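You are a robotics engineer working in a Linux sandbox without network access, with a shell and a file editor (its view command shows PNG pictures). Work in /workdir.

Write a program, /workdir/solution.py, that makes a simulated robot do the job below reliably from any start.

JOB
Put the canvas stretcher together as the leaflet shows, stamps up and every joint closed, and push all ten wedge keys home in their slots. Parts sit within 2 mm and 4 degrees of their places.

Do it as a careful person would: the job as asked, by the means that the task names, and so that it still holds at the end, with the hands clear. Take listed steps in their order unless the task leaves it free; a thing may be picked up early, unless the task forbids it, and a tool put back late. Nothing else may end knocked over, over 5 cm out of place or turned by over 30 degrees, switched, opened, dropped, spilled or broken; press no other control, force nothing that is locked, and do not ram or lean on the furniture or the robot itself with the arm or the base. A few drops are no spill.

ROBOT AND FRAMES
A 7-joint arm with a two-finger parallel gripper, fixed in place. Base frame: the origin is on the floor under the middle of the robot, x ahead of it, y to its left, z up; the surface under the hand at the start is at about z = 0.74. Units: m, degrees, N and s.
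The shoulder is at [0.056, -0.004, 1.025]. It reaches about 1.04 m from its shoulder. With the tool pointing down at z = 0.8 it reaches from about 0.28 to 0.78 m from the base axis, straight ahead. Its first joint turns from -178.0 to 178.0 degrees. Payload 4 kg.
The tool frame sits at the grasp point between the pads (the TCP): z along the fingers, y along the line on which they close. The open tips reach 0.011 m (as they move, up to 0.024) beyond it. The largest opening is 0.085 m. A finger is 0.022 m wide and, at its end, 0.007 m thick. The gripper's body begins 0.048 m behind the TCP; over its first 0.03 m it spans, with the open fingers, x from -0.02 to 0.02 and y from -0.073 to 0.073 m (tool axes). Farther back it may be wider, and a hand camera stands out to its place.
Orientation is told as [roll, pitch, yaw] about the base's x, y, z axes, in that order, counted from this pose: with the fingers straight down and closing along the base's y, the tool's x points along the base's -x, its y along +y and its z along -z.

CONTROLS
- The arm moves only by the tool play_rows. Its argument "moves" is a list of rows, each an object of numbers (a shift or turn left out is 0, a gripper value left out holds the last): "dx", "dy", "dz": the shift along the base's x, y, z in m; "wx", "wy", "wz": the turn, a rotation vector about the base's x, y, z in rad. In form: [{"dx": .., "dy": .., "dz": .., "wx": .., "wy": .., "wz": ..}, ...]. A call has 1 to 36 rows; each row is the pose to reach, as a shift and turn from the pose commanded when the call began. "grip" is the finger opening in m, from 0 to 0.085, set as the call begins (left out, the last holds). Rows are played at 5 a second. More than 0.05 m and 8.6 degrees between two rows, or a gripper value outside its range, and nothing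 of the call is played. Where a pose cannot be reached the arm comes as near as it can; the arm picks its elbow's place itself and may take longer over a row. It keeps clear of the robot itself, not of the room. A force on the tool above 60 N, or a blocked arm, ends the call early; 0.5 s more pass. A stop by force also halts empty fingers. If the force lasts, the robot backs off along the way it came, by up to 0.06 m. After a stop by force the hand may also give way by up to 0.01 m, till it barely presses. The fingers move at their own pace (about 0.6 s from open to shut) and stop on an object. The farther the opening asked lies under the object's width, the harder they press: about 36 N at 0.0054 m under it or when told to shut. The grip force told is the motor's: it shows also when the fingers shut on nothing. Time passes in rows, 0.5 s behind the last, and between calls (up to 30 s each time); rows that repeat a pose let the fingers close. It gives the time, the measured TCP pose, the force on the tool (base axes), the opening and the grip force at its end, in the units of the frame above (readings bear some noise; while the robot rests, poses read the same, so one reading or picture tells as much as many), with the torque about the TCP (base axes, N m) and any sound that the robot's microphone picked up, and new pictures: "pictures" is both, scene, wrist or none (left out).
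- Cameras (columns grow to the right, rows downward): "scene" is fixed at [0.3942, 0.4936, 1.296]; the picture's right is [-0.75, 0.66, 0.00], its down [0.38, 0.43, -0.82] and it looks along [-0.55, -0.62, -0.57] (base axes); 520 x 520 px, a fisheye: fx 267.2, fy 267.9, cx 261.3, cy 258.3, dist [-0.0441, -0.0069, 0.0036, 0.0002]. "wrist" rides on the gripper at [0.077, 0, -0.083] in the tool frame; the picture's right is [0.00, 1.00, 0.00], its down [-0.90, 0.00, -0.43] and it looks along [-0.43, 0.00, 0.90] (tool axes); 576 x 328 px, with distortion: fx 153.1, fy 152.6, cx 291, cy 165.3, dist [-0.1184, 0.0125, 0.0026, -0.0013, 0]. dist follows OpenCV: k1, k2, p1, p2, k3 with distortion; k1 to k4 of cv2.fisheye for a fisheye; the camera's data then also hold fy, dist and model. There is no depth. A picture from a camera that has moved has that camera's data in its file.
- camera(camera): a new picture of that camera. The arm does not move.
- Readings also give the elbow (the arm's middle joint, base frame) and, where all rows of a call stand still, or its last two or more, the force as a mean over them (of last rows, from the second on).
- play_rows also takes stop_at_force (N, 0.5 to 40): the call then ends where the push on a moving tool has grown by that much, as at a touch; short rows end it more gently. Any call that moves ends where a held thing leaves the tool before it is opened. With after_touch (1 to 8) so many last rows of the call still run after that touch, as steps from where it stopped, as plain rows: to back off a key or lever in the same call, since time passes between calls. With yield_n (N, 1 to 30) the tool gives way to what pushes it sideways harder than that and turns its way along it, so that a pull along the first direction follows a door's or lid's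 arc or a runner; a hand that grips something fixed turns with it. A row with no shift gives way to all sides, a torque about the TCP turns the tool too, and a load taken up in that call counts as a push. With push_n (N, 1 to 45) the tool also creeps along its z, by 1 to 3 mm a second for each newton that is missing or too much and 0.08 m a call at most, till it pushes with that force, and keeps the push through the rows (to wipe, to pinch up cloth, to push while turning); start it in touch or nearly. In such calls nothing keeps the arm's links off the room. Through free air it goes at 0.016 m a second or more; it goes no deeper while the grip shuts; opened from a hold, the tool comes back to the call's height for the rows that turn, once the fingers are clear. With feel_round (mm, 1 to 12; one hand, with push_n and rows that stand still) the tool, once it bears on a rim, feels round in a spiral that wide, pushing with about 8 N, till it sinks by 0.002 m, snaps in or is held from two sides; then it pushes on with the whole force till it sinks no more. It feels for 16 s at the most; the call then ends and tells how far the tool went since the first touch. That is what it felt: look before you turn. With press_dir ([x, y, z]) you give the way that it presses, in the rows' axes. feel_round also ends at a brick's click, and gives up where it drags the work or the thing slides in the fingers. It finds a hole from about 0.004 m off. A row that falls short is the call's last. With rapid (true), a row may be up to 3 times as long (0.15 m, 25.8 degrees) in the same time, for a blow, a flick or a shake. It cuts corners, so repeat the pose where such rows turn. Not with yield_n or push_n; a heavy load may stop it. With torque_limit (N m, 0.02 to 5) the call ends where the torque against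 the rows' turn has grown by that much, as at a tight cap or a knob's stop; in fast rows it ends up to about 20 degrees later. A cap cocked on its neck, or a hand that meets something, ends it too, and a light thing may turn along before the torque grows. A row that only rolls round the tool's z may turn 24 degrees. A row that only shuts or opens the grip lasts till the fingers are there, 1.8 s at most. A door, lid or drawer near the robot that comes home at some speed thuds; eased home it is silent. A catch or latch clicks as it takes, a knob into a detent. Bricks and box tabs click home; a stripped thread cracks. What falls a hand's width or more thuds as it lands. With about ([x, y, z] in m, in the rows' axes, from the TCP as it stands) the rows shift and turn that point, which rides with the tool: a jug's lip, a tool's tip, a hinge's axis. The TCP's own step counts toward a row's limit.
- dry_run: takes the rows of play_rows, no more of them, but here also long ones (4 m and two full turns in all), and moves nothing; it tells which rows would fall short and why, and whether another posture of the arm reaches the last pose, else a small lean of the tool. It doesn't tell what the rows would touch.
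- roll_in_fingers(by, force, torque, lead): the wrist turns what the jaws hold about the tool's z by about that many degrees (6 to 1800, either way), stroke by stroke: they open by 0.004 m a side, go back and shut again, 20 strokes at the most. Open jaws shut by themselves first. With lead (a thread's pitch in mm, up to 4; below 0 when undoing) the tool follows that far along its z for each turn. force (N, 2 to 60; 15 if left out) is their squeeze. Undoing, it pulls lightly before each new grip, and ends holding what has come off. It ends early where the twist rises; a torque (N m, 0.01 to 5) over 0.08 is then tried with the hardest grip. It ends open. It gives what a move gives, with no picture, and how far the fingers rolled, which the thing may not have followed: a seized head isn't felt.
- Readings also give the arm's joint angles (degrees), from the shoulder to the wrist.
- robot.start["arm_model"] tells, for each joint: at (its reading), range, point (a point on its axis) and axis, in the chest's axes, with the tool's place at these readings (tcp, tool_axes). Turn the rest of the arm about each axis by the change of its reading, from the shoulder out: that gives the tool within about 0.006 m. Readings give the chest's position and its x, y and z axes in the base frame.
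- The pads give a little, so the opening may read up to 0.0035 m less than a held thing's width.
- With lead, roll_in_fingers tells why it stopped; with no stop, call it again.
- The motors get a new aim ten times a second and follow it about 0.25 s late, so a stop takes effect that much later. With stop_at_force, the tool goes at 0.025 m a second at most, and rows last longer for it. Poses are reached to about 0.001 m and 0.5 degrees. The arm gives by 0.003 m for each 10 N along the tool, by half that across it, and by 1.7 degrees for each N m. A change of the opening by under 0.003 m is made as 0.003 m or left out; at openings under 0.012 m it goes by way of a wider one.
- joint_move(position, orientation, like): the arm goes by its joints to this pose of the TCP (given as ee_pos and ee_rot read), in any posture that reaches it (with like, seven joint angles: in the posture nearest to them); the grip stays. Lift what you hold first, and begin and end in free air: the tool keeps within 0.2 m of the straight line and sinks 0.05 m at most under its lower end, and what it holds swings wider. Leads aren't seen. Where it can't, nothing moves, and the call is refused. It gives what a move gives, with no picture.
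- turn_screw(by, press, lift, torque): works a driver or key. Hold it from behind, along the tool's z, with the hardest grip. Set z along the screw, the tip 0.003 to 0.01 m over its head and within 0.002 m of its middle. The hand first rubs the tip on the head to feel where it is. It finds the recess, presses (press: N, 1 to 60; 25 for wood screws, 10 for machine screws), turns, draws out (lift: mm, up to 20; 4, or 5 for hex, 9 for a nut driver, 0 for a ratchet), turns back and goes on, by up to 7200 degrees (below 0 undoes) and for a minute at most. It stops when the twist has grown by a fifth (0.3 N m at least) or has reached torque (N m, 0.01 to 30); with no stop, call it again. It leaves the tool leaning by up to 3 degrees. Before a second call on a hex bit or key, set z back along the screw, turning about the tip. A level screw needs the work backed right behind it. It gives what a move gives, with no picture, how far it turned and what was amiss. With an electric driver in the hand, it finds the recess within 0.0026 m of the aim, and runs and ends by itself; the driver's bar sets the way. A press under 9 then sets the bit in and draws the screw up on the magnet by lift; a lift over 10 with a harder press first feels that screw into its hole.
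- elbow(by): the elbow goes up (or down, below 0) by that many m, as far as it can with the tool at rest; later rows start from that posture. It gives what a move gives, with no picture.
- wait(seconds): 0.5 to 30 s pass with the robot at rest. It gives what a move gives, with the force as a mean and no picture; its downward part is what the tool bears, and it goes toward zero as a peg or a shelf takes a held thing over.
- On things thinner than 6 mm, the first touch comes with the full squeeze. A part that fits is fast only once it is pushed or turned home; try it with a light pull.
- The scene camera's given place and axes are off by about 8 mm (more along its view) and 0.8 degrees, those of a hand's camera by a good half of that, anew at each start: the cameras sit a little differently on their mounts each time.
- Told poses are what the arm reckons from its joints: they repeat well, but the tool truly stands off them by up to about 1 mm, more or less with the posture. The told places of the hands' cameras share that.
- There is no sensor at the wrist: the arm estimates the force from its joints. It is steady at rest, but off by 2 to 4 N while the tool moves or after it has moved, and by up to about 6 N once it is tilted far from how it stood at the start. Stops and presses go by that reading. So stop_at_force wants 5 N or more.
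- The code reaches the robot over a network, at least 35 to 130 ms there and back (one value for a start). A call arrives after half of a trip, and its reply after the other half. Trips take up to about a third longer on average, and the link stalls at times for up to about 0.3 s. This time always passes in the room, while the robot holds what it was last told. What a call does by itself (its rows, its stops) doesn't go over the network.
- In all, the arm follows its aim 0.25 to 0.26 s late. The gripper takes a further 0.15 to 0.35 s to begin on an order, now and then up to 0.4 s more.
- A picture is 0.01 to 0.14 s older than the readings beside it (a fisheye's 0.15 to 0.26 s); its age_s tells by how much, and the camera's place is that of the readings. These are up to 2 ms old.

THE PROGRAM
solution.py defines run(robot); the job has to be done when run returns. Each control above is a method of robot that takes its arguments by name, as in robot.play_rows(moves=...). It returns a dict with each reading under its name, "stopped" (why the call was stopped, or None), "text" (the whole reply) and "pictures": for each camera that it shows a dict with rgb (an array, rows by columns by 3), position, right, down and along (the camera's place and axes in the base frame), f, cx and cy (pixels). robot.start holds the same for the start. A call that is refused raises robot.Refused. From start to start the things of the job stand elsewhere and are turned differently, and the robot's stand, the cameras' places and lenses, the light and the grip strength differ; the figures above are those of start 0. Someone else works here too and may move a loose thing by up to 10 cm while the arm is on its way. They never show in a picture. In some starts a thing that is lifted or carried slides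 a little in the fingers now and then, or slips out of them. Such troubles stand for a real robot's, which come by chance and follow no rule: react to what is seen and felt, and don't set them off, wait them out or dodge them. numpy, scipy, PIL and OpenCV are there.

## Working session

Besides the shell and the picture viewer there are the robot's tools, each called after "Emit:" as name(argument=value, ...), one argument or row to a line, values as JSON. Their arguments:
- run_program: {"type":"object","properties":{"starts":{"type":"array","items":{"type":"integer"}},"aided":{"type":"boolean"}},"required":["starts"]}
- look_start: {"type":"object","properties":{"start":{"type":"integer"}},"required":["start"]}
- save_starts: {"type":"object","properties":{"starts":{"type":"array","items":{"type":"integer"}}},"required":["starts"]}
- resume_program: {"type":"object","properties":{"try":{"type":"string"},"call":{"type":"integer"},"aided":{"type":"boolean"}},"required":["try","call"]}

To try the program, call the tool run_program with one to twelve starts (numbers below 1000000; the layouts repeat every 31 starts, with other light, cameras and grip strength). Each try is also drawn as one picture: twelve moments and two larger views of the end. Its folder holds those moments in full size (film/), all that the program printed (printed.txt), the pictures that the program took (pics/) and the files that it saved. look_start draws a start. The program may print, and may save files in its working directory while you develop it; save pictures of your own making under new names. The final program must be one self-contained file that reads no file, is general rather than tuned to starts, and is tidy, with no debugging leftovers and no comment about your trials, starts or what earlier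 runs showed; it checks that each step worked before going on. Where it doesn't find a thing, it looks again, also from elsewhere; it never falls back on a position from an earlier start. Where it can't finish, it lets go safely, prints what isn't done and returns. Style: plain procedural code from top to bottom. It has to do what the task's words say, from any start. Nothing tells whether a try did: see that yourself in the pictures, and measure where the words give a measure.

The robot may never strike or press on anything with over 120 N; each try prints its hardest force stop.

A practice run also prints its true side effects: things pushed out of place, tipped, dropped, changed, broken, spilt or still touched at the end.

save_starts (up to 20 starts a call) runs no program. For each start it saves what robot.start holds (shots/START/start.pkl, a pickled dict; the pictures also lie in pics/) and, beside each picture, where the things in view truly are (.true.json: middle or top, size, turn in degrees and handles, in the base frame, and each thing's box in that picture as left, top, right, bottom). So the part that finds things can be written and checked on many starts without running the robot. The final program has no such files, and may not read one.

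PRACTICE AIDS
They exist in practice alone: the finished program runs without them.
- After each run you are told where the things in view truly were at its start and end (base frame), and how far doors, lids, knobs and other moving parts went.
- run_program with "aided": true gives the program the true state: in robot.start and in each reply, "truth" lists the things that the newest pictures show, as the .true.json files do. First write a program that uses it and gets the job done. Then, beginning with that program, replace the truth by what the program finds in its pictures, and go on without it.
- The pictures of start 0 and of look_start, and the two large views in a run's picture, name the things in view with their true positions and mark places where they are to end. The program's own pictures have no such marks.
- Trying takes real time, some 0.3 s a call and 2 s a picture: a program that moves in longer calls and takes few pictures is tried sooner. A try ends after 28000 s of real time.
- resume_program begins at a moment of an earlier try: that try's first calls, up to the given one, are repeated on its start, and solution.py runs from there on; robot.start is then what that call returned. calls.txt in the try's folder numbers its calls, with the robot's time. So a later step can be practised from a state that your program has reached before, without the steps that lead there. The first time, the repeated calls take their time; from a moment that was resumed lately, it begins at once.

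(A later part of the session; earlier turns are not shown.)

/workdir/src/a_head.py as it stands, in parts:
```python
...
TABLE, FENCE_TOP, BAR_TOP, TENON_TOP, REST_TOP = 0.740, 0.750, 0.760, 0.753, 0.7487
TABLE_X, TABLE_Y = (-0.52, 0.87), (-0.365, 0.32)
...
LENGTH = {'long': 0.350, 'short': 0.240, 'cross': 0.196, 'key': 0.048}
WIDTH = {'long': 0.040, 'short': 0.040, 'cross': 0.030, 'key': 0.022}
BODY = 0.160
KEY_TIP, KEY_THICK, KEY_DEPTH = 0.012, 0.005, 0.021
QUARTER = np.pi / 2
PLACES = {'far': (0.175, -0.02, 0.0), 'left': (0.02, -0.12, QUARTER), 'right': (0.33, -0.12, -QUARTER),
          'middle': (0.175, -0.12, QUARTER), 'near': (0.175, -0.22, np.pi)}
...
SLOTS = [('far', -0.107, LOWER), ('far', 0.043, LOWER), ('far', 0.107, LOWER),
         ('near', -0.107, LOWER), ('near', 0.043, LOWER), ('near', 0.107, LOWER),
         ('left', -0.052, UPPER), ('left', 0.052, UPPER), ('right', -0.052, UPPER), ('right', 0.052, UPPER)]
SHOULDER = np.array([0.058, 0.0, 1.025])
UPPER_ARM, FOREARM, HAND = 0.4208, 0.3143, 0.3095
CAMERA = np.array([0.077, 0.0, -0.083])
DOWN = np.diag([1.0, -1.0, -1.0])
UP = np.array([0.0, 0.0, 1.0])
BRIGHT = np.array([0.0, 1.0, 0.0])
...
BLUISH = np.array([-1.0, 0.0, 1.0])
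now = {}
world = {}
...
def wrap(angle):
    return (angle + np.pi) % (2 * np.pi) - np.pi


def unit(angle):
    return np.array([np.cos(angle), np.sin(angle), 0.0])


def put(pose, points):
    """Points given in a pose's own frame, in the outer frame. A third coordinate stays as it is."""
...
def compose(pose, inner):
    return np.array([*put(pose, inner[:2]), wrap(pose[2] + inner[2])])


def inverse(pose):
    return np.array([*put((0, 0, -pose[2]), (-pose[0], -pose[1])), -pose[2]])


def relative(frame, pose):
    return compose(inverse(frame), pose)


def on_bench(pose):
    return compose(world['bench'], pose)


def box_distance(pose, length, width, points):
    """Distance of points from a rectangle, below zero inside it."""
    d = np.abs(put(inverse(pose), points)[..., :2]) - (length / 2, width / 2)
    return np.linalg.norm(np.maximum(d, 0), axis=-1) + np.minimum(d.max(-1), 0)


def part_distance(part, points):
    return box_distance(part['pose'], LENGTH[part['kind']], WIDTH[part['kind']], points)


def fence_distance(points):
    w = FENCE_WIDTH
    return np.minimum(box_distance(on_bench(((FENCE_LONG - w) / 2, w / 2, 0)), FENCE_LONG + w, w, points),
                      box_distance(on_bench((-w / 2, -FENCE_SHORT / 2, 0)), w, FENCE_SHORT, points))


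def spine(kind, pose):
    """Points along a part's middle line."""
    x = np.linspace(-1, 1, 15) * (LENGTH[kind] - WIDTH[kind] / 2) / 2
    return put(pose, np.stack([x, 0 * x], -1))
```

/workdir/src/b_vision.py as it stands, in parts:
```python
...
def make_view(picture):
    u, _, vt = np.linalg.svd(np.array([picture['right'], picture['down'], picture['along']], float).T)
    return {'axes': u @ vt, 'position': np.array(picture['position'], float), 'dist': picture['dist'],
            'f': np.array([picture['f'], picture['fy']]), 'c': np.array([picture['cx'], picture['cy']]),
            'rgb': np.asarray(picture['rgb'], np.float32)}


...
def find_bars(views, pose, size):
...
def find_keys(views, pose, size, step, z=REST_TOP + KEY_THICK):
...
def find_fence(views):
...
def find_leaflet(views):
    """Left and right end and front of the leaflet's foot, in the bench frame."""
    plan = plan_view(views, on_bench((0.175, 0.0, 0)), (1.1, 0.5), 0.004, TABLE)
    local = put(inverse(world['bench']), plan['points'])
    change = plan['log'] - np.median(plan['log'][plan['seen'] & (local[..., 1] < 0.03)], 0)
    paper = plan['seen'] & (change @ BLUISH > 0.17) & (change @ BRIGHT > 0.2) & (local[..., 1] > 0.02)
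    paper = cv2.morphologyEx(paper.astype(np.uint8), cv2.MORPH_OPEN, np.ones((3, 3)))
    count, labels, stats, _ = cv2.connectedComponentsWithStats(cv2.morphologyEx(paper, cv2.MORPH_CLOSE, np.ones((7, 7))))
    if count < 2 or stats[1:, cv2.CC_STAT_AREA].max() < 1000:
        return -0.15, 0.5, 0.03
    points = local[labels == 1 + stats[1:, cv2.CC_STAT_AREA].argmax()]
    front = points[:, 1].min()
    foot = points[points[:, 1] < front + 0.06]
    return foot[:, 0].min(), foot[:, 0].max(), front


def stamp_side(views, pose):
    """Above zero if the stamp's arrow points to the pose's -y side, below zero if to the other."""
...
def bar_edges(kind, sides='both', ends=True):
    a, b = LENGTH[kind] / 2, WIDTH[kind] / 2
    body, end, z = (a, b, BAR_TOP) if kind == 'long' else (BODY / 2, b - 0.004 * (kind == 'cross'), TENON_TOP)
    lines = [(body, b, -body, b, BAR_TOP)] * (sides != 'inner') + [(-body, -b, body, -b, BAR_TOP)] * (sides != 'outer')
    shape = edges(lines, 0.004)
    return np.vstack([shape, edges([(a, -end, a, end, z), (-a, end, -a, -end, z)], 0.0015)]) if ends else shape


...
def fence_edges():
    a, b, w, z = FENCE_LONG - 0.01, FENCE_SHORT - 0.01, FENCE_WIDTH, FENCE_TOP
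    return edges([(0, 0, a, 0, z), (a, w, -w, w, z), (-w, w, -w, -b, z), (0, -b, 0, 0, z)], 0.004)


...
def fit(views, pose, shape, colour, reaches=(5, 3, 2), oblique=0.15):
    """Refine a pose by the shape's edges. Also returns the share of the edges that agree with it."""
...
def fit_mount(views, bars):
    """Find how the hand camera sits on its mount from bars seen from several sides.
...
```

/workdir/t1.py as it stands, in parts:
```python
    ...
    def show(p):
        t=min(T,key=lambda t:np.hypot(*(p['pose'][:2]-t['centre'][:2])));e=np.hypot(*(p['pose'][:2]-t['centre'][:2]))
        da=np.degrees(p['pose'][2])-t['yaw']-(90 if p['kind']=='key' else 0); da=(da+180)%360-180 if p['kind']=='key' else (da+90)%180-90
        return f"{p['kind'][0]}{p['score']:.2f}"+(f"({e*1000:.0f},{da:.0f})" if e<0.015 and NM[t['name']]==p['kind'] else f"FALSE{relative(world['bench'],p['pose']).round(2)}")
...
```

```bash
cd /workdir/src; sed -i 's/& (local\[..., 1\] > 0.02)/\& (local[..., 1] > 0.032)/' b_vision.py; cat > c_motion.py <<'E'


# ---------------------------------------------------------------- the arm

def tcp():
    return np.array(now['ee_pos'], float)


def tool():
    return Rotation.from_euler('xyz', now['ee_rot'], degrees=True).as_matrix() @ np.diag([-1.0, 1.0, -1.0])


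def orient(heading, lean=(0.0, 0.0)):
    """Tool axes with the camera's side at this heading and the fingers leaning (forward, left)."""
    return (Rotation.from_rotvec([0, 0, heading]) * Rotation.from_rotvec([lean[1], -lean[0], 0])).as_matrix() @ DOWN


def heading_and_lean(axes):
    turn = Rotation.from_matrix(axes @ DOWN)
    heading = wrap(2 * np.arctan2(*turn.as_quat()[2:]))
    swing = (Rotation.from_rotvec([0, 0, -heading]) * turn).as_rotvec()
    return heading, np.array([-swing[1], swing[0]])


def azimuth(point):
    return np.arctan2(point[1] - SHOULDER[1], point[0] - SHOULDER[0])


def radius(point):
    return np.hypot(point[0] - SHOULDER[0], point[1] - SHOULDER[1])


def finger_reach(opening):
    """How far the fingertips stand beyond the TCP."""
    return np.interp(opening, [0, 0.012, 0.024, 0.03, 0.04, 0.06, 0.085],
                     [0.0227, 0.0231, 0.0228, 0.0224, 0.0212, 0.0177, 0.0098])


def strain(point, axes):
    """Zero for an easy pose. From about 1 on it is out of reach, awkward or too near the leaflet."""
    wrist = point - HAND * axes[:, 2]
    arm = wrist - SHOULDER
    span = np.linalg.norm(arm)
    total = max(0, span - 0.70) / 0.026 + max(0, 0.28 - span) / 0.028 + max(0, 0.22 - radius(wrist)) / 0.04
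    span = np.clip(span, 0.2, 0.73)
    slope = np.arctan2(arm[2], radius(wrist)) - np.arccos((span ** 2 + FOREARM ** 2 - UPPER_ARM ** 2) / (2 * span * FOREARM))
    out = unit(azimuth(wrist))
    bend = axes[:, 2] @ (np.sin(slope) * out - np.cos(slope) * UP)
    sideways = abs(axes[:, 2] @ np.cross(UP, out))
    total += max(0, 0.25 - (np.hypot(bend, sideways) if bend > 0 else sideways + 2 * bend)) / 0.15
    if 'leaflet' in world:
        left, right, front = world['leaflet']
        hand = np.array([(0.095, 0.04, -0.075), (0.095, -0.04, -0.075), (0, 0.065, -0.05), (0, -0.065, -0.05),
                         (0, 0.05, -0.2), (0, -0.05, -0.2), (0.05, 0, -0.2)]) @ axes.T + point
        x, y, z = put(inverse(world['bench']), hand).T
        gap = np.max([left - x, x - right, front + 0.45 * (z - TABLE) - y, z - TABLE - 0.27], 0).min()
        total += max(0, 0.015 - gap) / 0.015
    return total


def play(robot, shifts, turns=None, **options):
    turns = np.zeros((len(shifts), 3)) if turns is None else turns
    rows = [dict(zip(('dx', 'dy', 'dz', 'wx', 'wy', 'wz'), map(float, [*d, *w]))) for d, w in zip(shifts, turns)]
    now.update(robot.play_rows(moves=rows, **options))
    if now['stopped'] and 'stop_at_force' not in options:
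        print('  stopped:', now['stopped'])


def shift(robot, by, axes=None, step=0.03, **options):
    """Move in a straight line, and turn a little to the given axes. Tells how far the tool really went."""
    before = tcp()
    turn = np.zeros(3) if axes is None else Rotation.from_matrix(axes @ tool().T).as_rotvec()
    count = int(max(1, np.ceil(np.linalg.norm(by) / step), np.ceil(np.linalg.norm(turn) / 0.08)))
    share = np.arange(1, count + 1)[:, None] / count
    play(robot, share * by, share * turn, **options)
    return tcp() - before


def move(robot, point, axes=None, **options):
    shift(robot, point - tcp(), axes, **options)


def settle(robot, point, axes, within=0.0006):
    for _ in range(3):
        if np.linalg.norm(point - tcp()) < within and Rotation.from_matrix(axes @ tool().T).magnitude() < 0.005:
            return
        move(robot, point, axes)


def grip(robot, opening):
    play(robot, np.zeros((4, 3)), grip=float(opening))


def feel(robot, by, force=5):
    """Move slowly until something resists. Tells whether it did."""
    shift(robot, by, step=0.008, stop_at_force=force)
    return bool(now['stopped'])


def route(start, end, clear_of):
    """Points of a way from start to end that stays clear_of in front of the fence and off the robot."""
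    corners = [start, end]
    if 'bench' in world:
        a, b = put(inverse(world['bench']), corners)
        if np.hypot(*(a - b)[:2]) > 0.12 or clear_of > 0.1:
            corners = [start, *put(world['bench'], [(p[0], min(p[1], -clear_of), p[2]) for p in (a, b)]), end]
    return np.array(corners if len(corners) == 4 else [start, start, end, end])


def travel(robot, point, axes, clear_of=0.06, speed=0.044, about=np.zeros(3), **options):
    """A long move above the things on the table. All turning is done on the middle leg of the way.

    The route is that of the point about, given in the tool's axes."""
    start, start_axes = tcp(), tool()
    (heading, lean), (end_heading, end_lean) = heading_and_lean(start_axes), heading_and_lean(axes)
    swing = wrap(azimuth(point - HAND * axes[:, 2]) - azimuth(start - HAND * start_axes[:, 2]))
    joint = np.radians(now['joint angles'][6])
    turn = min((wrap(end_heading - heading) + k * 2 * np.pi for k in (0, -1, 1)),
               key=lambda t: max(abs(joint + t - swing), 3.3) + 0.01 * abs(t))
    corners = route(start + start_axes @ about, point + axes @ about, clear_of if abs(turn) > 0.1 else min(clear_of, 0.1))
    nearest = min(radius(corners[0]), radius(corners[3]), 0.33)
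    poses = []
    for leg in range(3):
        a, b = corners[leg], corners[leg + 1]
        size = np.linalg.norm(b - a) / speed
        if leg == 1:
            size += max(0.01, np.hypot(turn, np.linalg.norm(end_lean - lean)) / (3.1 * speed) - 0.5 * size)
        for t in np.linspace(0, 1, int(np.ceil(size)) + 1)[1:]:
            done = (0, t, 1)[leg]
            r = orient(heading + turn * done, lean + (end_lean - lean) * done)
            p = a + (b - a) * t
            p = p + unit(azimuth(p)) * max(0, nearest - radius(p))
            poses.append((p - r @ about, r))
    rows, last = [], (start, start_axes)
    for p, r in poses:
        delta = Rotation.from_matrix(r @ last[1].T).as_rotvec()
        count = int(max(1, np.ceil(np.linalg.norm(p - last[0]) / 0.048), np.ceil(np.linalg.norm(delta) / 0.145)))
        rows += [(last[0] + (p - last[0]) * i / count, Rotation.from_rotvec(delta * i / count).as_matrix() @ last[1])
                 for i in range(1, count + 1)]
        last = (p, r)
    origin = (start, start_axes)
    while rows:
        count = 1
        while count < min(36, len(rows)) and Rotation.from_matrix(rows[count][1] @ origin[1].T).magnitude() < 3.0:
            count += 1
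        chunk, rows = rows[:count], rows[count:]
        play(robot, [p - origin[0] for p, _ in chunk],
             [Rotation.from_matrix(r @ origin[1].T).as_rotvec() for _, r in chunk], **options)
        origin = chunk[-1]
        if now['stopped']:
            return False
    return True


def straighten(robot, point, axes):
    """Go by the joints to a high pose, with the elbow up and the wrist not wound round."""
    angles = Rotation.from_matrix(axes @ np.diag([-1.0, 1.0, -1.0])).as_euler('xyz', degrees=True)
    try:
        now.update(robot.joint_move(position=[float(x) for x in point], orientation=[float(x) for x in angles],
                                    like=[float(np.degrees(azimuth(point))), 15, 0, 90, 0, 75, 0]))
    except robot.Refused:
        travel(robot, point, axes)


def rise(robot, height=0.815):
    if tcp()[2] < height - 0.002:
        shift(robot, UP * (height - tcp()[2]))


def picture(robot):
    return make_view(robot.camera(camera='wrist')['pictures']['wrist'])


def look_at(robot, point, height, headings):
    """Take a picture of a point from about that height, with the camera's side at one of the headings if it can."""
    options = []
    for extra, heading in [(0.02 * i, h) for i, h in enumerate(headings)] + [(0.8, azimuth(point))]:
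        for forward in (0, 0.15, 0.3, 0.45, 0.6, -0.15):
            for up in (0, 0.04, 0.08):
                axes = orient(heading, (forward, 0))
                place = np.array([*point[:2], BAR_TOP]) - axes[:, 2] * (height + up) - axes @ CAMERA
                cost = extra + 2 * abs(forward) + 4 * up + 2 * strain(place, axes) + wound(place, heading)
                options.append((cost + 50 * max(0, 0.812 - place[2]), place, axes))
    _, place, axes = min(options, key=lambda option: option[0])
    rise(robot)
    if not travel(robot, place, axes):
        recover(robot)
        travel(robot, place, axes)
    return picture(robot)


def wound(point, heading):
    """A small cost for a heading that winds the wrist to near its end."""
    return 0.3 * max(0, abs(wrap(heading - azimuth(point))) - 1.6)


def recover(robot):
    """Get back into an easy posture high over the table."""
    rise(robot, 0.9)
    heading = np.clip(wrap(azimuth(tcp()) - world['bench'][2] - QUARTER), -0.8, 0.8) + world['bench'][2] + QUARTER
    straighten(robot, np.array([SHOULDER[0], SHOULDER[1], 1.0]) + 0.42 * unit(heading), orient(heading))
E
cat > d_job.py <<'E'


# ---------------------------------------------------------------- where things are

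def high_view(robot, heading, distance, lean):
    straighten(robot, np.array([SHOULDER[0], SHOULDER[1], 1.07]) + distance * unit(heading), orient(heading, (lean, 0)))
    return picture(robot)


def search_fence(robot):
    views = []
    for distance, lean in ((0.42, 0.2), (0.48, 0.35)):
        for pair in ((-30, 15), (55, -70), (-110, 100)):
            views += [high_view(robot, np.radians(heading), distance, lean) for heading in pair]
            bench = find_fence(views)
            if bench is not None:
                return bench
    raise RuntimeError('the fence was not found')


def survey(robot):
    """Pictures of the whole table."""
    rise(robot, 0.9)
    ahead = world['bench'][2] + QUARTER
    return ([high_view(robot, ahead + np.radians(side), 0.32, 0.0) for side in (-60, -20, 20, 60)]
            + [high_view(robot, ahead + np.radians(side), 0.53, 0.33) for side in (50, 17, -17, -50)])


def take_stock(views):
    """Note the loose bars and keys that the pictures of the whole table show."""
    middle, size = on_bench((np.mean(TABLE_X), np.mean(TABLE_Y), 0)), (1.45, 0.75)
    placed = list(world['placed'].values())
    bars = [bar for bar in find_bars(views, middle, size)
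            if all(part_distance(p, spine(bar['kind'], bar['pose'])).min() > 0 for p in placed)]
    world['bars'] = []
    for kind, count in (('long', 2), ('short', 2), ('cross', 1)):
        count -= sum(p['kind'] == kind for p in placed)
        world['bars'] += [bar for bar in bars if bar['kind'] == kind][:count]
    keys = [key for key in find_keys(views, middle, size, 0.002) if not in_a_slot(key['pose'])]
    world['keys'] = [key for key in keys if key['score'] > 0.45][:len(SLOTS) - len(world['filled'])]
    return len(world['bars']) + len(placed) == len(PLACES) and len(world['keys']) + len(world['filled']) == len(SLOTS)


def calibrate(robot):
    """Find the hand camera's true place by looking at a bar from several sides."""
    centre = on_bench((0.175, -0.15, 0))
    for bar in sorted(world['bars'], key=lambda b: np.hypot(*(b['pose'] - centre)[:2])):
        ahead = azimuth(bar['pose'])
        views = [look_at(robot, bar['pose'], height, [ahead + np.radians(turn)])
                 for turn, height in ((-125, 0.16), (-75, 0.26), (-25, 0.16), (25, 0.26), (75, 0.16), (125, 0.22))]
        world['mount'] = np.zeros(7)
        near = [b for b in find_bars(views, bar['pose'], (0.6, 0.6)) if b['score'] > 0.6]
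        if near:
            count, error = fit_mount(views, near)
            print('camera mount', np.round(world['mount'], 4), count, round(error, 2))
            if count > 250 and error < 0.35:
                return
    raise RuntimeError('the hand camera could not be calibrated')


def see_bar(robot, bar, headings=None):
    """Look at a loose bar from above and note its pose and its slotted side. Follows it if it has been moved."""
    kind = bar['kind']
    others = [p for p in world['bars'] + list(world['placed'].values()) if p is not bar]
    height = {'long': 0.3, 'short': 0.23, 'cross': 0.2}[kind]
    for attempt in range(5):
        pose = bar['pose']
        view = look_at(robot, pose, height, headings or [pose[2], pose[2] + np.pi])
        found = [b for b in find_bars([view], pose, (LENGTH[kind] + 0.3, 0.45)) if b['kind'] == kind and b['score'] > 0.5
                 and all(p['kind'] != kind or np.hypot(*(p['pose'] - b['pose'])[:2]) > 0.025 for p in others)]
        if not found:
            if height > 0.34:
                return None
            height = 0.36
            continue
        seen = min(found, key=lambda b: np.hypot(*(b['pose'] - pose)[:2]))['pose']
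        seen, share = fit([view], seen, bar_edges(kind), BRIGHT)
        side = stamp_side([view], seen) if kind != 'cross' else np.cos(seen[2] - pose[2])
        bar['pose'] = compose(seen, (0, 0, np.pi * (side < 0)))
        close = np.hypot(*(seen - pose)[:2]) < 0.025 and abs(np.sin(seen[2] - pose[2])) < 0.2 and height < 0.34
        print(f'  {kind} bar at', np.round(bar['pose'], 4), f'edges {share:.2f} stamp {side:.2f}')
        if close and share > 0.5 and (abs(side) > 0.12 or kind == 'cross'):
            return view
        height = {'long': 0.3, 'short': 0.23, 'cross': 0.2}[kind] - 0.015 * attempt
    return None


def track_bar(robot, bar, headings=None):
    """As see_bar, but searches the whole table for a bar that is gone."""
    for _ in range(3):
        view = see_bar(robot, bar, headings)
        if view is not None:
            return view
        old = world['bars']
        take_stock(survey(robot))
        for known in sorted(old, key=lambda b: b is bar):
            same = [b for b in world['bars'] if b['kind'] == known['kind']]
            if same:
                seen = min(same, key=lambda b: np.hypot(*(b['pose'] - known['pose'])[:2]))
                world['bars'] = [b for b in world['bars'] if b is not seen]
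                known['pose'] = compose(seen['pose'], (0, 0, np.pi * (np.cos(seen['pose'][2] - known['pose'][2]) < 0)))
        world['bars'] = old
    raise RuntimeError(f'a {bar["kind"]} bar was not found')


# ---------------------------------------------------------------- carrying bars

def obstacle_distance(points, but=None):
    """Distance from the nearest bar or key, the keys' rests included."""
    bars = [part_distance(p, points) for p in world['bars'] + list(world['placed'].values()) if p is not but]
    keys = [box_distance(key['pose'], 0.048, 0.046, points) for key in world['keys'] if key is not but]
    rests = [box_distance(pose, 0.024, 0.052, points) for pose in world['rests']]
    return np.min(bars + keys + rests + [np.ones(np.shape(points)[:-1])], 0)


def hold_pose(pose, hold):
    """TCP and tool axes that hold a part of this pose. A hold is (offset, turn, lean, opening, tip height)."""
    offset, turn, lean, opening, height = hold
    axes = orient(pose[2] + turn, lean)
    height += 0.011 * abs(axes[2, 0]) + opening / 2 * abs(axes[2, 1])
    middle = (height + max(height, BAR_TOP)) / 2
    tips = put(pose, (offset, 0, middle)) + axes[:, 2] * (height - middle) / axes[2, 2]
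    return tips - finger_reach(opening) * axes[:, 2], axes


def choose_hold(bar, poses, height, offsets, rolls=(0.0,), turns=(0.0, np.pi)):
    """The easiest way to hold a bar at all of the poses, with room for the fingers at the first."""
    width = WIDTH[bar['kind']]
    fingers = np.array([(x, side * (width / 2 + y)) for x in (-0.011, 0, 0.011) for y in (0.004, 0.012) for side in (-1, 1)])
    options = []
    for rank, offset in enumerate(offsets):
        points = put(poses[0], fingers + (offset, 0))
        tips = height if fence_distance(points).min() > 0.004 else max(height, FENCE_TOP + 0.0025)
        base = 0.08 * rank + 20 * (tips - height) + 400 * max(0, 0.003 - obstacle_distance(points, bar).min())
        for turn in turns:
            for forward in (0, 0.12, 0.24, 0.36, 0.48, 0.6, -0.12, -0.24):
                for left in rolls:
                    hold = (offset, turn, (forward, left), width, tips)
                    places = [hold_pose(pose, hold) for pose in poses]
                    worst = max(strain(p + UP * up, axes) for p, axes in places for up in (0, 0.035))
                    cost = (base + 1.5 * abs(forward) + 5 * abs(left) + 1.5 * worst + 10 * max(0, worst - 0.9)
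                            + max(wound(p, pose[2] + turn) for (p, _), pose in zip(places, poses)))
                    options.append((cost, worst, hold))
    return min(options, key=lambda option: option[0])


def grasp_bar(robot, bar, hold):
    """Go down on a bar and shut the fingers. Tells whether they hold it."""
    point, axes = hold_pose(bar['pose'], hold)
    width = hold[3]
    down = axes[:, 2] / -axes[2, 2]
    opening = width + 0.011 + 0.03 * abs(hold[2][1])
    if not travel(robot, point - down * (0.805 - point[2]), axes, grip=float(opening)):
        recover(robot)
        return False
    move(robot, point - down * (BAR_TOP + 0.005 - hold[4]), axes)
    if not feel(robot, point - tcp(), 7):
        grip(robot, 0)
        if -0.004 < now['opening'] - width < 0.002 + 0.02 * abs(hold[2][1]):
            return True
    print('  the bar is not between the fingers')
    let_go(robot, opening)
    return False


def let_go(robot, opening):
    grip(robot, opening)
    axes = tool()
    shift(robot, axes[:, 2] / axes[2, 2] * 0.03)
    rise(robot)


def holding(width):
    return now['opening'] > width - 0.005


def carry_bar(robot, bar, goal, hold):
    """Lift a bar, carry it low over the others and lay it down. Tells whether it got there."""
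    if not grasp_bar(robot, bar, hold):
        return False
    width, start = hold[3], bar['pose']
    point, axes = hold_pose(goal, hold)
    about = axes.T @ (np.array([*goal[:2], point[2]]) - point)
    shift(robot, UP * 0.04, step=0.015)
    arrived = holding(width) and travel(robot, point + UP * 0.04, axes, LENGTH[bar['kind']] / 2 + 0.005, 0.03, about)
    if arrived and holding(width):
        move(robot, point + UP * 0.024, axes)
    if not holding(width):
        print('  the bar has slipped out')
        bar['pose'] = np.array([*(tcp() + tool() @ about)[:2], heading_and_lean(tool())[0] - hold[1]])
        rise(robot, 0.85)
        return False
    if not arrived or feel(robot, -UP * 0.034) and tcp()[2] > point[2] + 0.009:
        print('  the bar cannot be laid down there')
        point, axes = hold_pose(start, hold)
        move(robot, np.array([*tcp()[:2], point[2] + 0.04]))
        travel(robot, point + UP * 0.04, axes, LENGTH[bar['kind']] / 2 + 0.005, 0.03, about)
        feel(robot, -UP * 0.05)
        let_go(robot, width + 0.012)
        return False
    bar['pose'] = np.array(goal, float)
    let_go(robot, width + 0.011 + 0.03 * abs(hold[2][1]))
    return True


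def carrying_hold(bar, goal):
    offsets = (0, 0.02, -0.02, 0.04, -0.04) + (0.06, -0.06) * (bar['kind'] == 'long')
    best = choose_hold(bar, [bar['pose'], goal], TABLE + 0.003, offsets)
    if best[1] > 0.9:
        best = choose_hold(bar, [bar['pose'], goal], TABLE + 0.003, offsets, (0, 0.1, -0.1, 0.2, -0.2, 0.3, -0.3))
    return best


def free_places(bar):
    """Poses where a bar is out of the way and easy to reach, the best first."""
    kind = bar['kind']
    grid = np.stack(np.meshgrid(np.arange(*TABLE_X, 0.015), np.arange(*TABLE_Y, 0.015)), -1).reshape(-1, 2)
    centres = put(world['bench'], grid)
    distance = np.linalg.norm(centres - SHOULDER[:2], axis=1)
    centres, distance = centres[(distance > 0.31) & (distance < 0.68)], distance[(distance > 0.31) & (distance < 0.68)]
    left, right, front = world['leaflet']
    found = []
    for angle in bar['pose'][2] + np.radians(np.arange(-90, 90, 15)):
        points = centres[:, None] + spine(kind, (0, 0, angle))
        x, y = np.moveaxis(put(inverse(world['bench']), points), -1, 0)
        room = np.min([obstacle_distance(points, bar), fence_distance(points),
                       box_distance(on_bench((0.178, -0.14, 0)), 0.37, 0.32, points),
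                       np.max([left - x, x - right, front - y], 0) - 0.03,
                       x - TABLE_X[0], TABLE_X[1] - x, y - TABLE_Y[0] + 0.005], 0).min(1) - WIDTH[kind] / 2
        cost = (np.linalg.norm(centres - bar['pose'][:2], axis=1) + 0.05 * abs(angle - bar['pose'][2])
                + 25 * np.maximum(0, 0.035 - room) + 2 * np.maximum(0, distance - 0.6))
        found += [(cost[i], np.array([*centres[i], angle])) for i in np.argsort(cost)[:4] if room[i] > 0.012]
    return [pose for _, pose in sorted(found, key=lambda f: f[0])]


def park(robot, bar):
    """Lay a bar aside, within easy reach."""
    for _ in range(4):
        track_bar(robot, bar)
        options = []
        for goal in free_places(bar)[:16]:
            options.append((*carrying_hold(bar, goal), goal))
            if options[-1][1] < 0.9:
                break
        if not options:
            break
        _, _, hold, goal = min(options, key=lambda option: option[1])
        print(f'laying a {bar["kind"]} bar aside')
        if carry_bar(robot, bar, goal, hold):
            return
    raise RuntimeError(f'a {bar["kind"]} bar could not be laid aside')


def ready_pose(name):
    """Where a bar is laid before it is slid into its place, in the bench frame."""
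    return np.array(PLACES[name]) + {'far': (0.022, -0.02, 0), 'left': (0.02, -0.055, 0), 'right': (0.003, -0.055, 0),
                                     'middle': (0.002, -0.035, 0), 'near': (0.002, -0.053, 0)}[name]


def in_the_way(bar, name):
    lane = np.vstack([spine(bar['kind'], on_bench(pose)) for pose in (PLACES[name], ready_pose(name))])
    return [other for other in world['bars']
            if other is not bar and part_distance(other, lane).min() < WIDTH[bar['kind']] / 2 + 0.017]


def bring(robot, bar, name):
    """Get a bar to lie ready in front of its place, the right way round. Returns the last picture of it."""
    ready = on_bench(ready_pose(name))
    for _ in range(8):
        for other in in_the_way(bar, name):
            park(robot, other)
        there = np.hypot(*(bar['pose'] - ready)[:2]) < 0.04
        view = track_bar(robot, bar, [world['bench'][2] + QUARTER] if there and name in ('middle', 'far') else None)
        if bar['kind'] == 'cross' and np.cos(bar['pose'][2] - ready[2]) < 0:
            bar['pose'] = compose(bar['pose'], (0, 0, np.pi))
        x, y, angle = relative(world['bench'], bar['pose']) - ready_pose(name)
        if name == 'far' and np.hypot(x, y) < 0.05 and abs(wrap(angle)) < 0.1:
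            return view
        if abs(x) < 0.012 and -0.02 < y < 0.008 and abs(wrap(angle)) < 0.06:
            return view
        goals = [ready] + [compose(ready, (0, 0, np.pi))] * (bar['kind'] == 'cross')
        _, worst, hold, goal = min(((*carrying_hold(bar, goal), goal) for goal in goals), key=lambda option: option[0])
        if worst > 0.9 and radius(bar['pose']) > 0.68 or hold[2][1]:
            park(robot, bar)
        else:
            carry_bar(robot, bar, goal, hold)
    raise RuntimeError(f'the {name} bar could not be laid ready')


# ---------------------------------------------------------------- joining bars

def bench_axes():
    return unit(world['bench'][2]), unit(world['bench'][2] + QUARTER)


def bench_x(point):
    return put(inverse(world['bench']), point[:2])[0]


def bench_y(point):
    return put(inverse(world['bench']), point[:2])[1]


def held_point(local):
    return tcp() + tool() @ local


def take_for_sliding(robot, bar, name, offsets, height):
    """Grip a bar that lies ready and square it with the bench.

    Returns the tool axes to keep, and the bar's middle in the tool's axes."""
    goal = on_bench(PLACES[name])
    hold = choose_hold(bar, [bar['pose'], goal], height, offsets, turns=(0.0,) if name == 'middle' else (0.0, np.pi))[2]
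    if not grasp_bar(robot, bar, hold):
        return None, None
    middle = tool().T @ (np.array([*bar['pose'][:2], TABLE + 0.01]) - tcp()) * (1, 0, 1)
    axes = hold_pose(goal, hold)[1]
    shift(robot, held_point(middle) - tcp() - axes @ middle - UP * 0.001, axes)
    return axes, middle


def slide_to(robot, local, axes, x, y, step=0.01):
    """Slide the held bar on the table until a point of it is at (x, y) of the bench."""
    right, ahead = bench_axes()
    point = tcp() + axes @ local
    shift(robot, right * (x - bench_x(point)) + ahead * (y - bench_y(point)), axes, step)


def press(robot, direction, distance, force=7):
    """Slide the held bar until it meets something, and bear on the table again."""
    for _ in range(4):
        before = tcp()
        if not feel(robot, direction * distance, force):
            return False
        gone = (tcp() - before) @ direction
        distance = max(0.008, distance - gone)
        shift(robot, -UP * 0.0008)
        if gone < 0.0012:
            break
    return True


def note_placed(bar, name, pose):
    world['bars'] = [b for b in world['bars'] if b is not bar]
    bar['pose'] = pose
    world['placed'][name] = bar


def lay_first_bar(robot, bar):
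    """Slide the first long bar into the fence's corner, leaving a little play at its end."""
    right, ahead = bench_axes()
    for _ in range(4):
        bring(robot, bar, 'far')
        axes, middle = take_for_sliding(robot, bar, 'far', (0, 0.03, -0.03, 0.06, -0.06), FENCE_TOP + 0.0025)
        if axes is None:
            continue
        slide_to(robot, middle, axes, 0.178, -0.023)
        press(robot, -right, 0.012)
        shift(robot, right * 0.002)
        press(robot, ahead, 0.012)
        let_go(robot, 0.05)
        track_bar(robot, bar, [world['bench'][2] + QUARTER])
        x, y, angle = relative(on_bench(PLACES['far']), bar['pose'])
        print(f'first long bar: {1000 * x:.1f} and {1000 * y:.1f} mm from the corner, {np.degrees(angle):.2f} degrees')
        if -0.001 < x < 0.005 and abs(y) < 0.003 and abs(angle) < 0.015:
            return note_placed(bar, 'far', bar['pose'])
    raise RuntimeError('the first long bar is not in the corner')


def see_placed(view, name, sides='both', ends=False):
    bar = world['placed'][name]
    pose, share = fit([view], bar['pose'], bar_edges(bar['kind'], sides, ends), BRIGHT)
    if share > 0.25:
        bar['pose'] = pose
    return share > 0.25


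def see_far_bar(robot):
    view = look_at(robot, world['placed']['far']['pose'], 0.19, [world['bench'][2] + QUARTER])
    see_placed(view, 'far', ends=True)
    return world['placed']['far']['pose']


def find_way_in(robot, local, axes, x, face, step=0.0007):
    """Slide a point of the held bar through the mouth of a joint at (x, face), trying to both sides of x."""
    right, ahead = bench_axes()
    for side in (0, 1, -1, 0, 2, -2, 1, -1, 3, -3, 4, -4):
        lane = x + side * step
        slide_to(robot, local, axes, lane, face - 0.007)
        lag = 0.0
        while lag < 0.003:
            point = held_point(local)
            if bench_y(point) > face + 0.004:
                return True
            free = bench_y(point) < face - 0.0005
            lag += 0.002 - shift(robot, ahead * 0.002 + right * (lane - bench_x(point)) * free, axes if free else None) @ ahead
        print(f'  the tenon missed at {1000 * (lane - x):.1f} mm')
        face = 0.5 * (face + bench_y(held_point(local)))
        shift(robot, -ahead * lag)
    return False


def join_bar(robot, bar, name):
    """Slide a short bar or the crossbar into the first long bar."""
    right, ahead = bench_axes()
    length = LENGTH[bar['kind']]
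    for attempt in range(4):
        bring(robot, bar, name)
        far = see_far_bar(robot)
        x = bench_x(far) + PLACES[name][0] - 0.175 + {'left': -0.001, 'right': 0.001, 'middle': 0}[name]
        face = bench_y(far) - 0.02
        forward = np.sign(unit(bar['pose'][2]) @ ahead)
        offsets = (0.04, 0.02) if name == 'middle' else (0, 0.02 * forward, -0.02 * forward)
        axes, middle = take_for_sliding(robot, bar, name, offsets, FENCE_TOP + 0.0025 if name == 'left' else TABLE + 0.003)
        if axes is None:
            continue
        tip = middle + axes.T @ ahead * length / 2
        entered = find_way_in(robot, tip, axes, x, face)
        if entered:
            press(robot, ahead, (length - BODY) / 2 + 0.004)
        gap = face - BODY / 2 - bench_y(held_point(middle))
        print(f'{name} bar: {1000 * gap:.1f} mm short of its place')
        if entered and gap < 0.0025:
            pose = np.array([*held_point(middle)[:2], on_bench(PLACES[name])[2]])
            let_go(robot, WIDTH[bar['kind']] + 0.01)
            return note_placed(bar, name, pose)
        slide_to(robot, tip, axes, bench_x(held_point(tip)), face - 0.015)
        slide_to(robot, middle, axes, *ready_pose(name)[:2])
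        bar['pose'] = np.array([*held_point(middle)[:2], bar['pose'][2]])
        let_go(robot, WIDTH[bar['kind']] + 0.01)
    raise RuntimeError(f'the {name} bar would not go into the long bar')


def near_end_x(name):
    bar = world['placed'][name]
    ends = put(bar['pose'], [(end * LENGTH[bar['kind']] / 2, 0) for end in (-1, 1)])
    return bench_x(min(ends, key=bench_y))


def close_frame(robot, bar):
    """Slide the second long bar onto the three tenons."""
    right, ahead = bench_axes()
    for attempt in range(4):
        bring(robot, bar, 'near')
        view = look_at(robot, on_bench((0.177, -0.2, 0)), 0.22, [world['bench'][2] + QUARTER, world['bench'][2] - QUARTER])
        for name in ('left', 'right', 'middle'):
            see_placed(view, name, 'both' if name == 'middle' else 'outer')
        bar['pose'] = fit([view], bar['pose'], bar_edges('long'), BRIGHT)[0]
        left_x, middle_x, right_x = [near_end_x(name) for name in ('left', 'middle', 'right')]
        home = bench_y(world['placed']['far']['pose']) - 0.2
        print(f'tenons at {1000 * left_x:.1f}, {1000 * middle_x:.1f} and {1000 * right_x:.1f} mm')
        axes, middle = take_for_sliding(robot, bar, 'near', (-0.045, 0.045, -0.07, 0.07), TABLE + 0.003)
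        if axes is None:
            continue
        entered = find_way_in(robot, middle, axes, (left_x + right_x) / 2, home - 0.04, 0.001)
        entered = entered and find_way_in(robot, middle, axes, middle_x, home - 0.018)
        if entered:
            press(robot, ahead, 0.02)
        gap = home - bench_y(held_point(middle))
        print(f'second long bar: {1000 * gap:.1f} mm short of its place')
        if entered and gap < 0.003:
            pose = np.array([*held_point(middle)[:2], on_bench(PLACES['near'])[2]])
            let_go(robot, 0.05)
            return note_placed(bar, 'near', pose)
        slide_to(robot, middle, axes, bench_x(held_point(middle)), ready_pose('near')[1])
        bar['pose'] = np.array([*held_point(middle)[:2], bar['pose'][2]])
        let_go(robot, 0.05)
    raise RuntimeError('the second long bar would not go onto the tenons')


def push(robot, point, heading, tip_height, start, distance, force):
    """Push at a point with the edge of the shut fingers, from start before it to distance past it at most."""
    direction = unit(heading)
    options = []
    for turn in (0, np.pi):
        for forward in (0, 0.1, -0.1, 0.2, -0.2):
            axes = orient(heading + turn, (forward, 0))
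            tips = np.array([*point[:2], tip_height + 0.011 * abs(forward)]) - direction * (0.011 + start)
            place = tips - finger_reach(0) * axes[:, 2]
            options.append((2 * abs(forward) + strain(place, axes) + wound(place, heading + turn), place, axes))
    _, place, axes = min(options, key=lambda option: option[0])
    rise(robot)
    if not travel(robot, place + UP * (0.805 - place[2]), axes, grip=0.0):
        return recover(robot)
    move(robot, place + UP * (BAR_TOP + 0.005 - tip_height), axes)
    if not feel(robot, place - tcp(), 6):
        feel(robot, direction * (start + distance), force)
        shift(robot, -direction * 0.004)
    rise(robot)


def see_frame(robot):
    """Measure the five bars. Returns how far the worst one is from its place, reckoned from the first."""
    ahead = world['bench'][2] + QUARTER
    view = look_at(robot, on_bench((0.175, -0.125, 0)), 0.27, [ahead])
    seen = [see_placed(view, name, 'both' if name == 'middle' else 'outer', name in ('far', 'near')) for name in PLACES]
    frame = compose(world['placed']['far']['pose'], inverse(PLACES['far']))
    worst = 0.0 if all(seen) else 1.0
    for name, bar in world['placed'].items():
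        x, y, angle = relative(compose(frame, PLACES[name]), bar['pose'])
        if bar['kind'] != 'long':
            bar['pose'] = compose(bar['pose'], (-x, 0, 0))
            x = 0
        worst = max(worst, abs(x), abs(y) + abs(angle) * LENGTH[bar['kind']] / 2)
        print(f'  {name} {1000 * x:.1f} {1000 * y:.1f} {np.degrees(angle):.2f}')
    return worst


def tighten(robot):
    """Push the frame together against the fence until every joint is closed."""
    ahead = world['bench'][2] + QUARTER
    for _ in range(3):
        for name in ('near', 'right', 'near'):
            point = put(world['placed'][name]['pose'], (0, 0.02))
            push(robot, point, ahead if name == 'near' else ahead + QUARTER, TABLE + 0.004, 0.01, 0.02, 10)
        worst = see_frame(robot)
        print(f'frame: the worst bar is {1000 * worst:.1f} mm from its place')
        if worst < 0.0014:
            return
    raise RuntimeError('the joints would not close')


def build_frame(robot):
    def effort(bar, name):
        x, y, angle = relative(on_bench(PLACES[name]), bar['pose'])
        return np.hypot(x, y) + 0.1 * abs(np.sin(angle)) + len(in_the_way(bar, name))

    def loose(kind):
        return [bar for bar in world['bars'] if bar['kind'] == kind]

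    lay_first_bar(robot, min(loose('long'), key=lambda bar: effort(bar, 'far')))
    while loose('short'):
        join_bar(robot, *min(((bar, name) for bar in loose('short') for name in ('left', 'right')
                              if name not in world['placed']), key=lambda choice: effort(*choice)))
    join_bar(robot, loose('cross')[0], 'middle')
    close_frame(robot, loose('long')[0])
    tighten(robot)
E
cat > e_keys.py <<'E'


# ---------------------------------------------------------------- keys

def home_pose(slot):
    """The pose of a key that is home in its slot."""
    return compose(world['placed'][slot[0]]['pose'], (slot[1], -0.02 + KEY_DEPTH - LENGTH['key'] / 2, QUARTER))


def in_a_slot(pose):
    return any(np.hypot(*(home_pose(slot) - pose)[:2]) < 0.025 for slot in world['filled'])
E
cat > f_run.py <<'E'


# ---------------------------------------------------------------- the job

def assemble(robot):
    world['bench'] = search_fence(robot)
    views = survey(robot)
    world['leaflet'] = find_leaflet(views)
    take_stock(views)
    calibrate(robot)
    world['bench'] = fit(views, world['bench'], fence_edges(), BLUISH, (6, 4, 3, 2), oblique=1)[0]
    world['leaflet'] = find_leaflet(views)
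    if not take_stock(views):
        take_stock(views + survey(robot))
    if len(world['bars']) < len(PLACES):
        raise RuntimeError('not all five bars were found')
    world['rests'] = [key['pose'] for key in world['keys']]
    print('bench', np.round(world['bench'], 4), 'leaflet', np.round(world['leaflet'], 3), len(world['keys']), 'keys')
    build_frame(robot)


def run(robot):
    now.update(robot.start)
    world.clear()
    world.update(mount=np.zeros(7), bars=[], keys=[], rests=[], placed={}, filled=[])
    try:
        assemble(robot)
    except RuntimeError as trouble:
        print('not done:', trouble)
E
cat > z_debug.py <<'E'


# ---------------------------------------------------------------- debug
import pickle as _pk, builtins as _b, traceback as _tb, sys as _sys
_log=open('log.txt','w'); _n=[0]
def print(*a):
    s=' '.join(map(str,a)); _log.write(f'## [{_n[0]}] {s}\n'); _log.flush()
class _R:
    def __init__(s,r): s.r=r; s.start=r.start; s.Refused=r.Refused
    def __getattr__(s,name):
        def call(**kw):
            out=getattr(s.r,name)(**kw); _n[0]+=1
            f=_sys._getframe(1); st=[]
            while f and len(st)<5: st.append(f.f_code.co_name); f=f.f_back
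            st='<'.join(x for x in st if x not in('play','<listcomp>'))
            if 'ee_pos' in out:
                m=kw.get('moves',[{}])[-1]
                _log.write(f"{_n[0]} {out['clock']} {st} d={np.round([1000*m.get(k,0) for k in('dx','dy','dz')],1).tolist()} {out['ee_pos']} {out['ee_rot']} F{out['contact_force']} op{out['opening']} {[int(j) for j in out['joint angles']]} {(out['stopped'] or '')[:60]} {out.get('sound') or ''}\n")
            else: _log.write(f'{_n[0]} PIC {st}\n')
            if out.get('truth'):
                _log.write('   T '+' '.join(f"{t['name'][0]}{t['centre']}{t['yaw']:.0f}/{t['tilt']}" for t in out['truth'] if t['name'][:4] in('long','shor','cros','wedg') and np.hypot(*(np.array(t['centre'][:2])-tcp()[:2]))<0.25)+'\n')
            return out
        return call
_run=run
def _wrap(name):
    f=globals()[name]
    def g(*a,**k):
        _pk.dump(world,open(f'w_{_n[0]:04d}_{name}.pkl','wb')); return f(*a,**k)
    globals()[name]=g
for _k in ('build_frame','join_bar','close_frame','tighten','set_keys','set_key'):
    if _k in globals(): _wrap(_k)
def run(robot):
    try: _run(_R(robot))
    except Exception: print(_tb.format_exc()); _b.print(_tb.format_exc())
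    _pk.dump(world,open('w_end.pkl','wb')); _log.close()
    _b.print(''.join([l for l in open('log.txt') if l.startswith('##')][-1:]))
E
cd /workdir; cat > mk.sh <<'E'
cd /workdir; cat src/a_head.py src/b_vision.py src/c_motion.py src/d_job.py src/e_keys.py src/f_run.py > solution.py
[ "$1" = final ] || cat src/z_debug.py >> solution.py
[ -n "$1" ] && [ "$1" != final ] && cat $1 >> solution.py
python -m pyflakes solution.py 2>/dev/null; python -m py_compile solution.py
E
bash mk.sh
```

```text
(no output)
```

Emit:
run_program(
  starts=[1,5],
  aided=true,
)

```text
start 1: the program ran to its end; ended at 181 s after 113 calls; force stops 0; side effects: none; picture: runs/014_start1/film.png
truly, at the start (base frame, m): short stretcher bar middle [0.407, 0.026, 0.75], turned 18.0 degrees; short stretcher bar middle [0.449, -0.415, 0.75], turned 6.0 degrees; crossbar middle [0.38, 0.249, 0.75], turned -98.0 degrees; long stretcher bar middle [0.469, -0.324, 0.75], turned 172.0 degrees; wedge key middle [0.413, 0.407, 0.751], turned 180.0 degrees; wedge key middle [0.396, -0.511, 0.751], turned -20.0 degrees; wedge key middle [0.465, 0.407, 0.751], turned 180.0 degrees; wedge key middle [0.445, -0.528, 0.751], turned -20.0 degrees; wedge key middle [0.517, 0.407, 0.751], turned 180.0 degrees; wedge key middle [0.494, -0.546, 0.751], turned -20.0 degrees; wedge key middle [0.569, 0.407, 0.751], turned 180.0 degrees; wedge key middle [0.543, -0.564, 0.751], turned -20.0 degrees; wedge key middle [0.621, 0.407, 0.751], turned 180.0 degrees; wedge key middle [0.591, -0.581, 0.751], turned -20.0 degrees; long stretcher bar middle [0.57, -0.07, 0.75], turned -90.0 degrees; leaflet middle [0.81, 0.028, 0.873], turned -89.0 degrees
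truly, at the end (base frame, m): short stretcher bar middle [0.407, 0.026, 0.75], turned 18.0 degrees; short stretcher bar middle [0.449, -0.415, 0.75], turned 6.0 degrees; crossbar middle [0.38, 0.249, 0.75], turned -98.0 degrees; long stretcher bar middle [0.469, -0.324, 0.75], turned 172.0 degrees; wedge key middle [0.413, 0.407, 0.751], turned 180.0 degrees; wedge key middle [0.396, -0.511, 0.751], turned -20.0 degrees; wedge key middle [0.465, 0.407, 0.751], turned 180.0 degrees; wedge key middle [0.445, -0.528, 0.751], turned -20.0 degrees; wedge key middle [0.517, 0.407, 0.751], turned 180.0 degrees; wedge key middle [0.494, -0.546, 0.751], turned -20.0 degrees; wedge key middle [0.543, -0.564, 0.751], turned -20.0 degrees; wedge key middle [0.591, -0.581, 0.751], turned -20.0 degrees; long stretcher bar middle [0.57, -0.07, 0.75], turned -90.0 degrees; key rest middle [0.493, -0.548, 0.744], turned -110.0 degrees
## [113] not done: a short bar was not found

start 5: the program ran to its end; ended at 210 s after 137 calls; force stops 0; side effects: none; picture: runs/014_start5/film.png
truly, at the start (base frame, m): short stretcher bar middle [0.454, 0.568, 0.75], turned -179.0 degrees; short stretcher bar middle [0.385, -0.245, 0.75], turned 174.0 degrees; crossbar middle [0.321, 0.14, 0.75], turned 90.0 degrees; long stretcher bar middle [0.48, -0.467, 0.75], turned -18.0 degrees; wedge key middle [0.23, 0.335, 0.751], turned -163.0 degrees; wedge key middle [0.231, -0.315, 0.751], turned -8.0 degrees; wedge key middle [0.28, 0.351, 0.751], turned -163.0 degrees; wedge key middle [0.283, -0.322, 0.751], turned -8.0 degrees; wedge key middle [0.329, 0.366, 0.751], turned -163.0 degrees; wedge key middle [0.334, -0.329, 0.751], turned -8.0 degrees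; wedge key middle [0.379, 0.382, 0.751], turned -163.0 degrees; wedge key middle [0.386, -0.336, 0.751], turned -8.0 degrees; wedge key middle [0.429, 0.397, 0.751], turned -163.0 degrees; wedge key middle [0.437, -0.343, 0.751], turned -8.0 degrees; long stretcher bar middle [0.486, 0.05, 0.75], turned -91.0 degrees; key rest middle [0.328, 0.369, 0.744], turned -73.0 degrees
truly, at the end (base frame, m): short stretcher bar middle [0.454, 0.568, 0.75], turned -179.0 degrees; short stretcher bar middle [0.385, -0.245, 0.75], turned 174.0 degrees; crossbar middle [0.321, 0.14, 0.75], turned 90.0 degrees; long stretcher bar middle [0.48, -0.467, 0.75], turned -18.0 degrees; wedge key middle [0.23, 0.335, 0.751], turned -163.0 degrees; wedge key middle [0.231, -0.315, 0.751], turned -8.0 degrees; wedge key middle [0.28, 0.351, 0.751], turned -163.0 degrees; wedge key middle [0.283, -0.322, 0.751], turned -8.0 degrees; wedge key middle [0.329, 0.366, 0.751], turned -163.0 degrees; wedge key middle [0.334, -0.329, 0.751], turned -8.0 degrees; wedge key middle [0.379, 0.382, 0.751], turned -163.0 degrees; wedge key middle [0.386, -0.336, 0.751], turned -8.0 degrees; wedge key middle [0.429, 0.397, 0.751], turned -163.0 degrees; wedge key middle [0.437, -0.343, 0.751], turned -8.0 degrees; long stretcher bar middle [0.521, 0.079, 0.75], turned -90.0 degrees; key rest middle [0.334, -0.332, 0.744], turned -98.0 degrees
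## [137] not done: a short bar was not found
```

```bash
cd /workdir; for d in runs/014_*; do echo $d; grep '^##' $d/log.txt; done
```

```text
runs/014_start1
## [32] camera mount [ 0.0031  0.0024  0.0027  0.0027 -0.0039 -0.0038  0.1123] 743 0.17
## [32] bench [ 0.5906  0.108  -1.5654] leaflet [-0.137  0.291  0.124] 10 keys
## [36]   short bar at [0.4063 0.027  0.3155] edges 1.00 stamp 0.59
## [40]   short bar at [0.4073 0.0271 0.3152] edges 1.00 stamp 0.37
## [63]   short bar at [0.4073 0.0271 0.315 ] edges 1.00 stamp 0.46
## [67]   short bar at [0.4074 0.027  0.3167] edges 1.00 stamp 0.55
## [90]   short bar at [0.4065 0.0269 0.3139] edges 1.00 stamp 0.38
## [94]   short bar at [0.4072 0.0271 0.3172] edges 1.00 stamp 0.49
## [113] not done: a short bar was not found
runs/014_start5
## [32] camera mount [ 0.0054  0.0028  0.0112  0.0077 -0.0014 -0.009   0.0142] 898 0.13
## [32] bench [ 0.5406  0.2575 -1.5673] leaflet [-0.057  0.367  0.044] 10 keys
## [34]   long bar at [ 0.4868  0.0512 -1.5765] edges 1.00 stamp -0.76
## [54]   long bar at [ 0.5213  0.0796 -1.565 ] edges 0.99 stamp -0.76
## [56]   long bar at [ 0.5211  0.0796 -1.5624] edges 1.00 stamp -0.70
## [56] first long bar: 2.9 and -0.1 mm from the corner, 0.28 degrees
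## [60]   short bar at [ 0.3859 -0.2446  3.041 ] edges 1.00 stamp 0.65
## [64]   short bar at [ 0.3855 -0.244   3.0329] edges 1.00 stamp 0.65
## [87]   short bar at [ 0.3858 -0.2449  3.0398] edges 1.00 stamp 0.45
## [91]   short bar at [ 0.3857 -0.2446  3.0361] edges 1.00 stamp 0.55
## [114]   short bar at [ 0.3861 -0.2441  3.0368] edges 1.00 stamp 0.54
## [118]   short bar at [ 0.3858 -0.2443  3.0405] edges 1.00 stamp 0.50
## [137] not done: a short bar was not found
```

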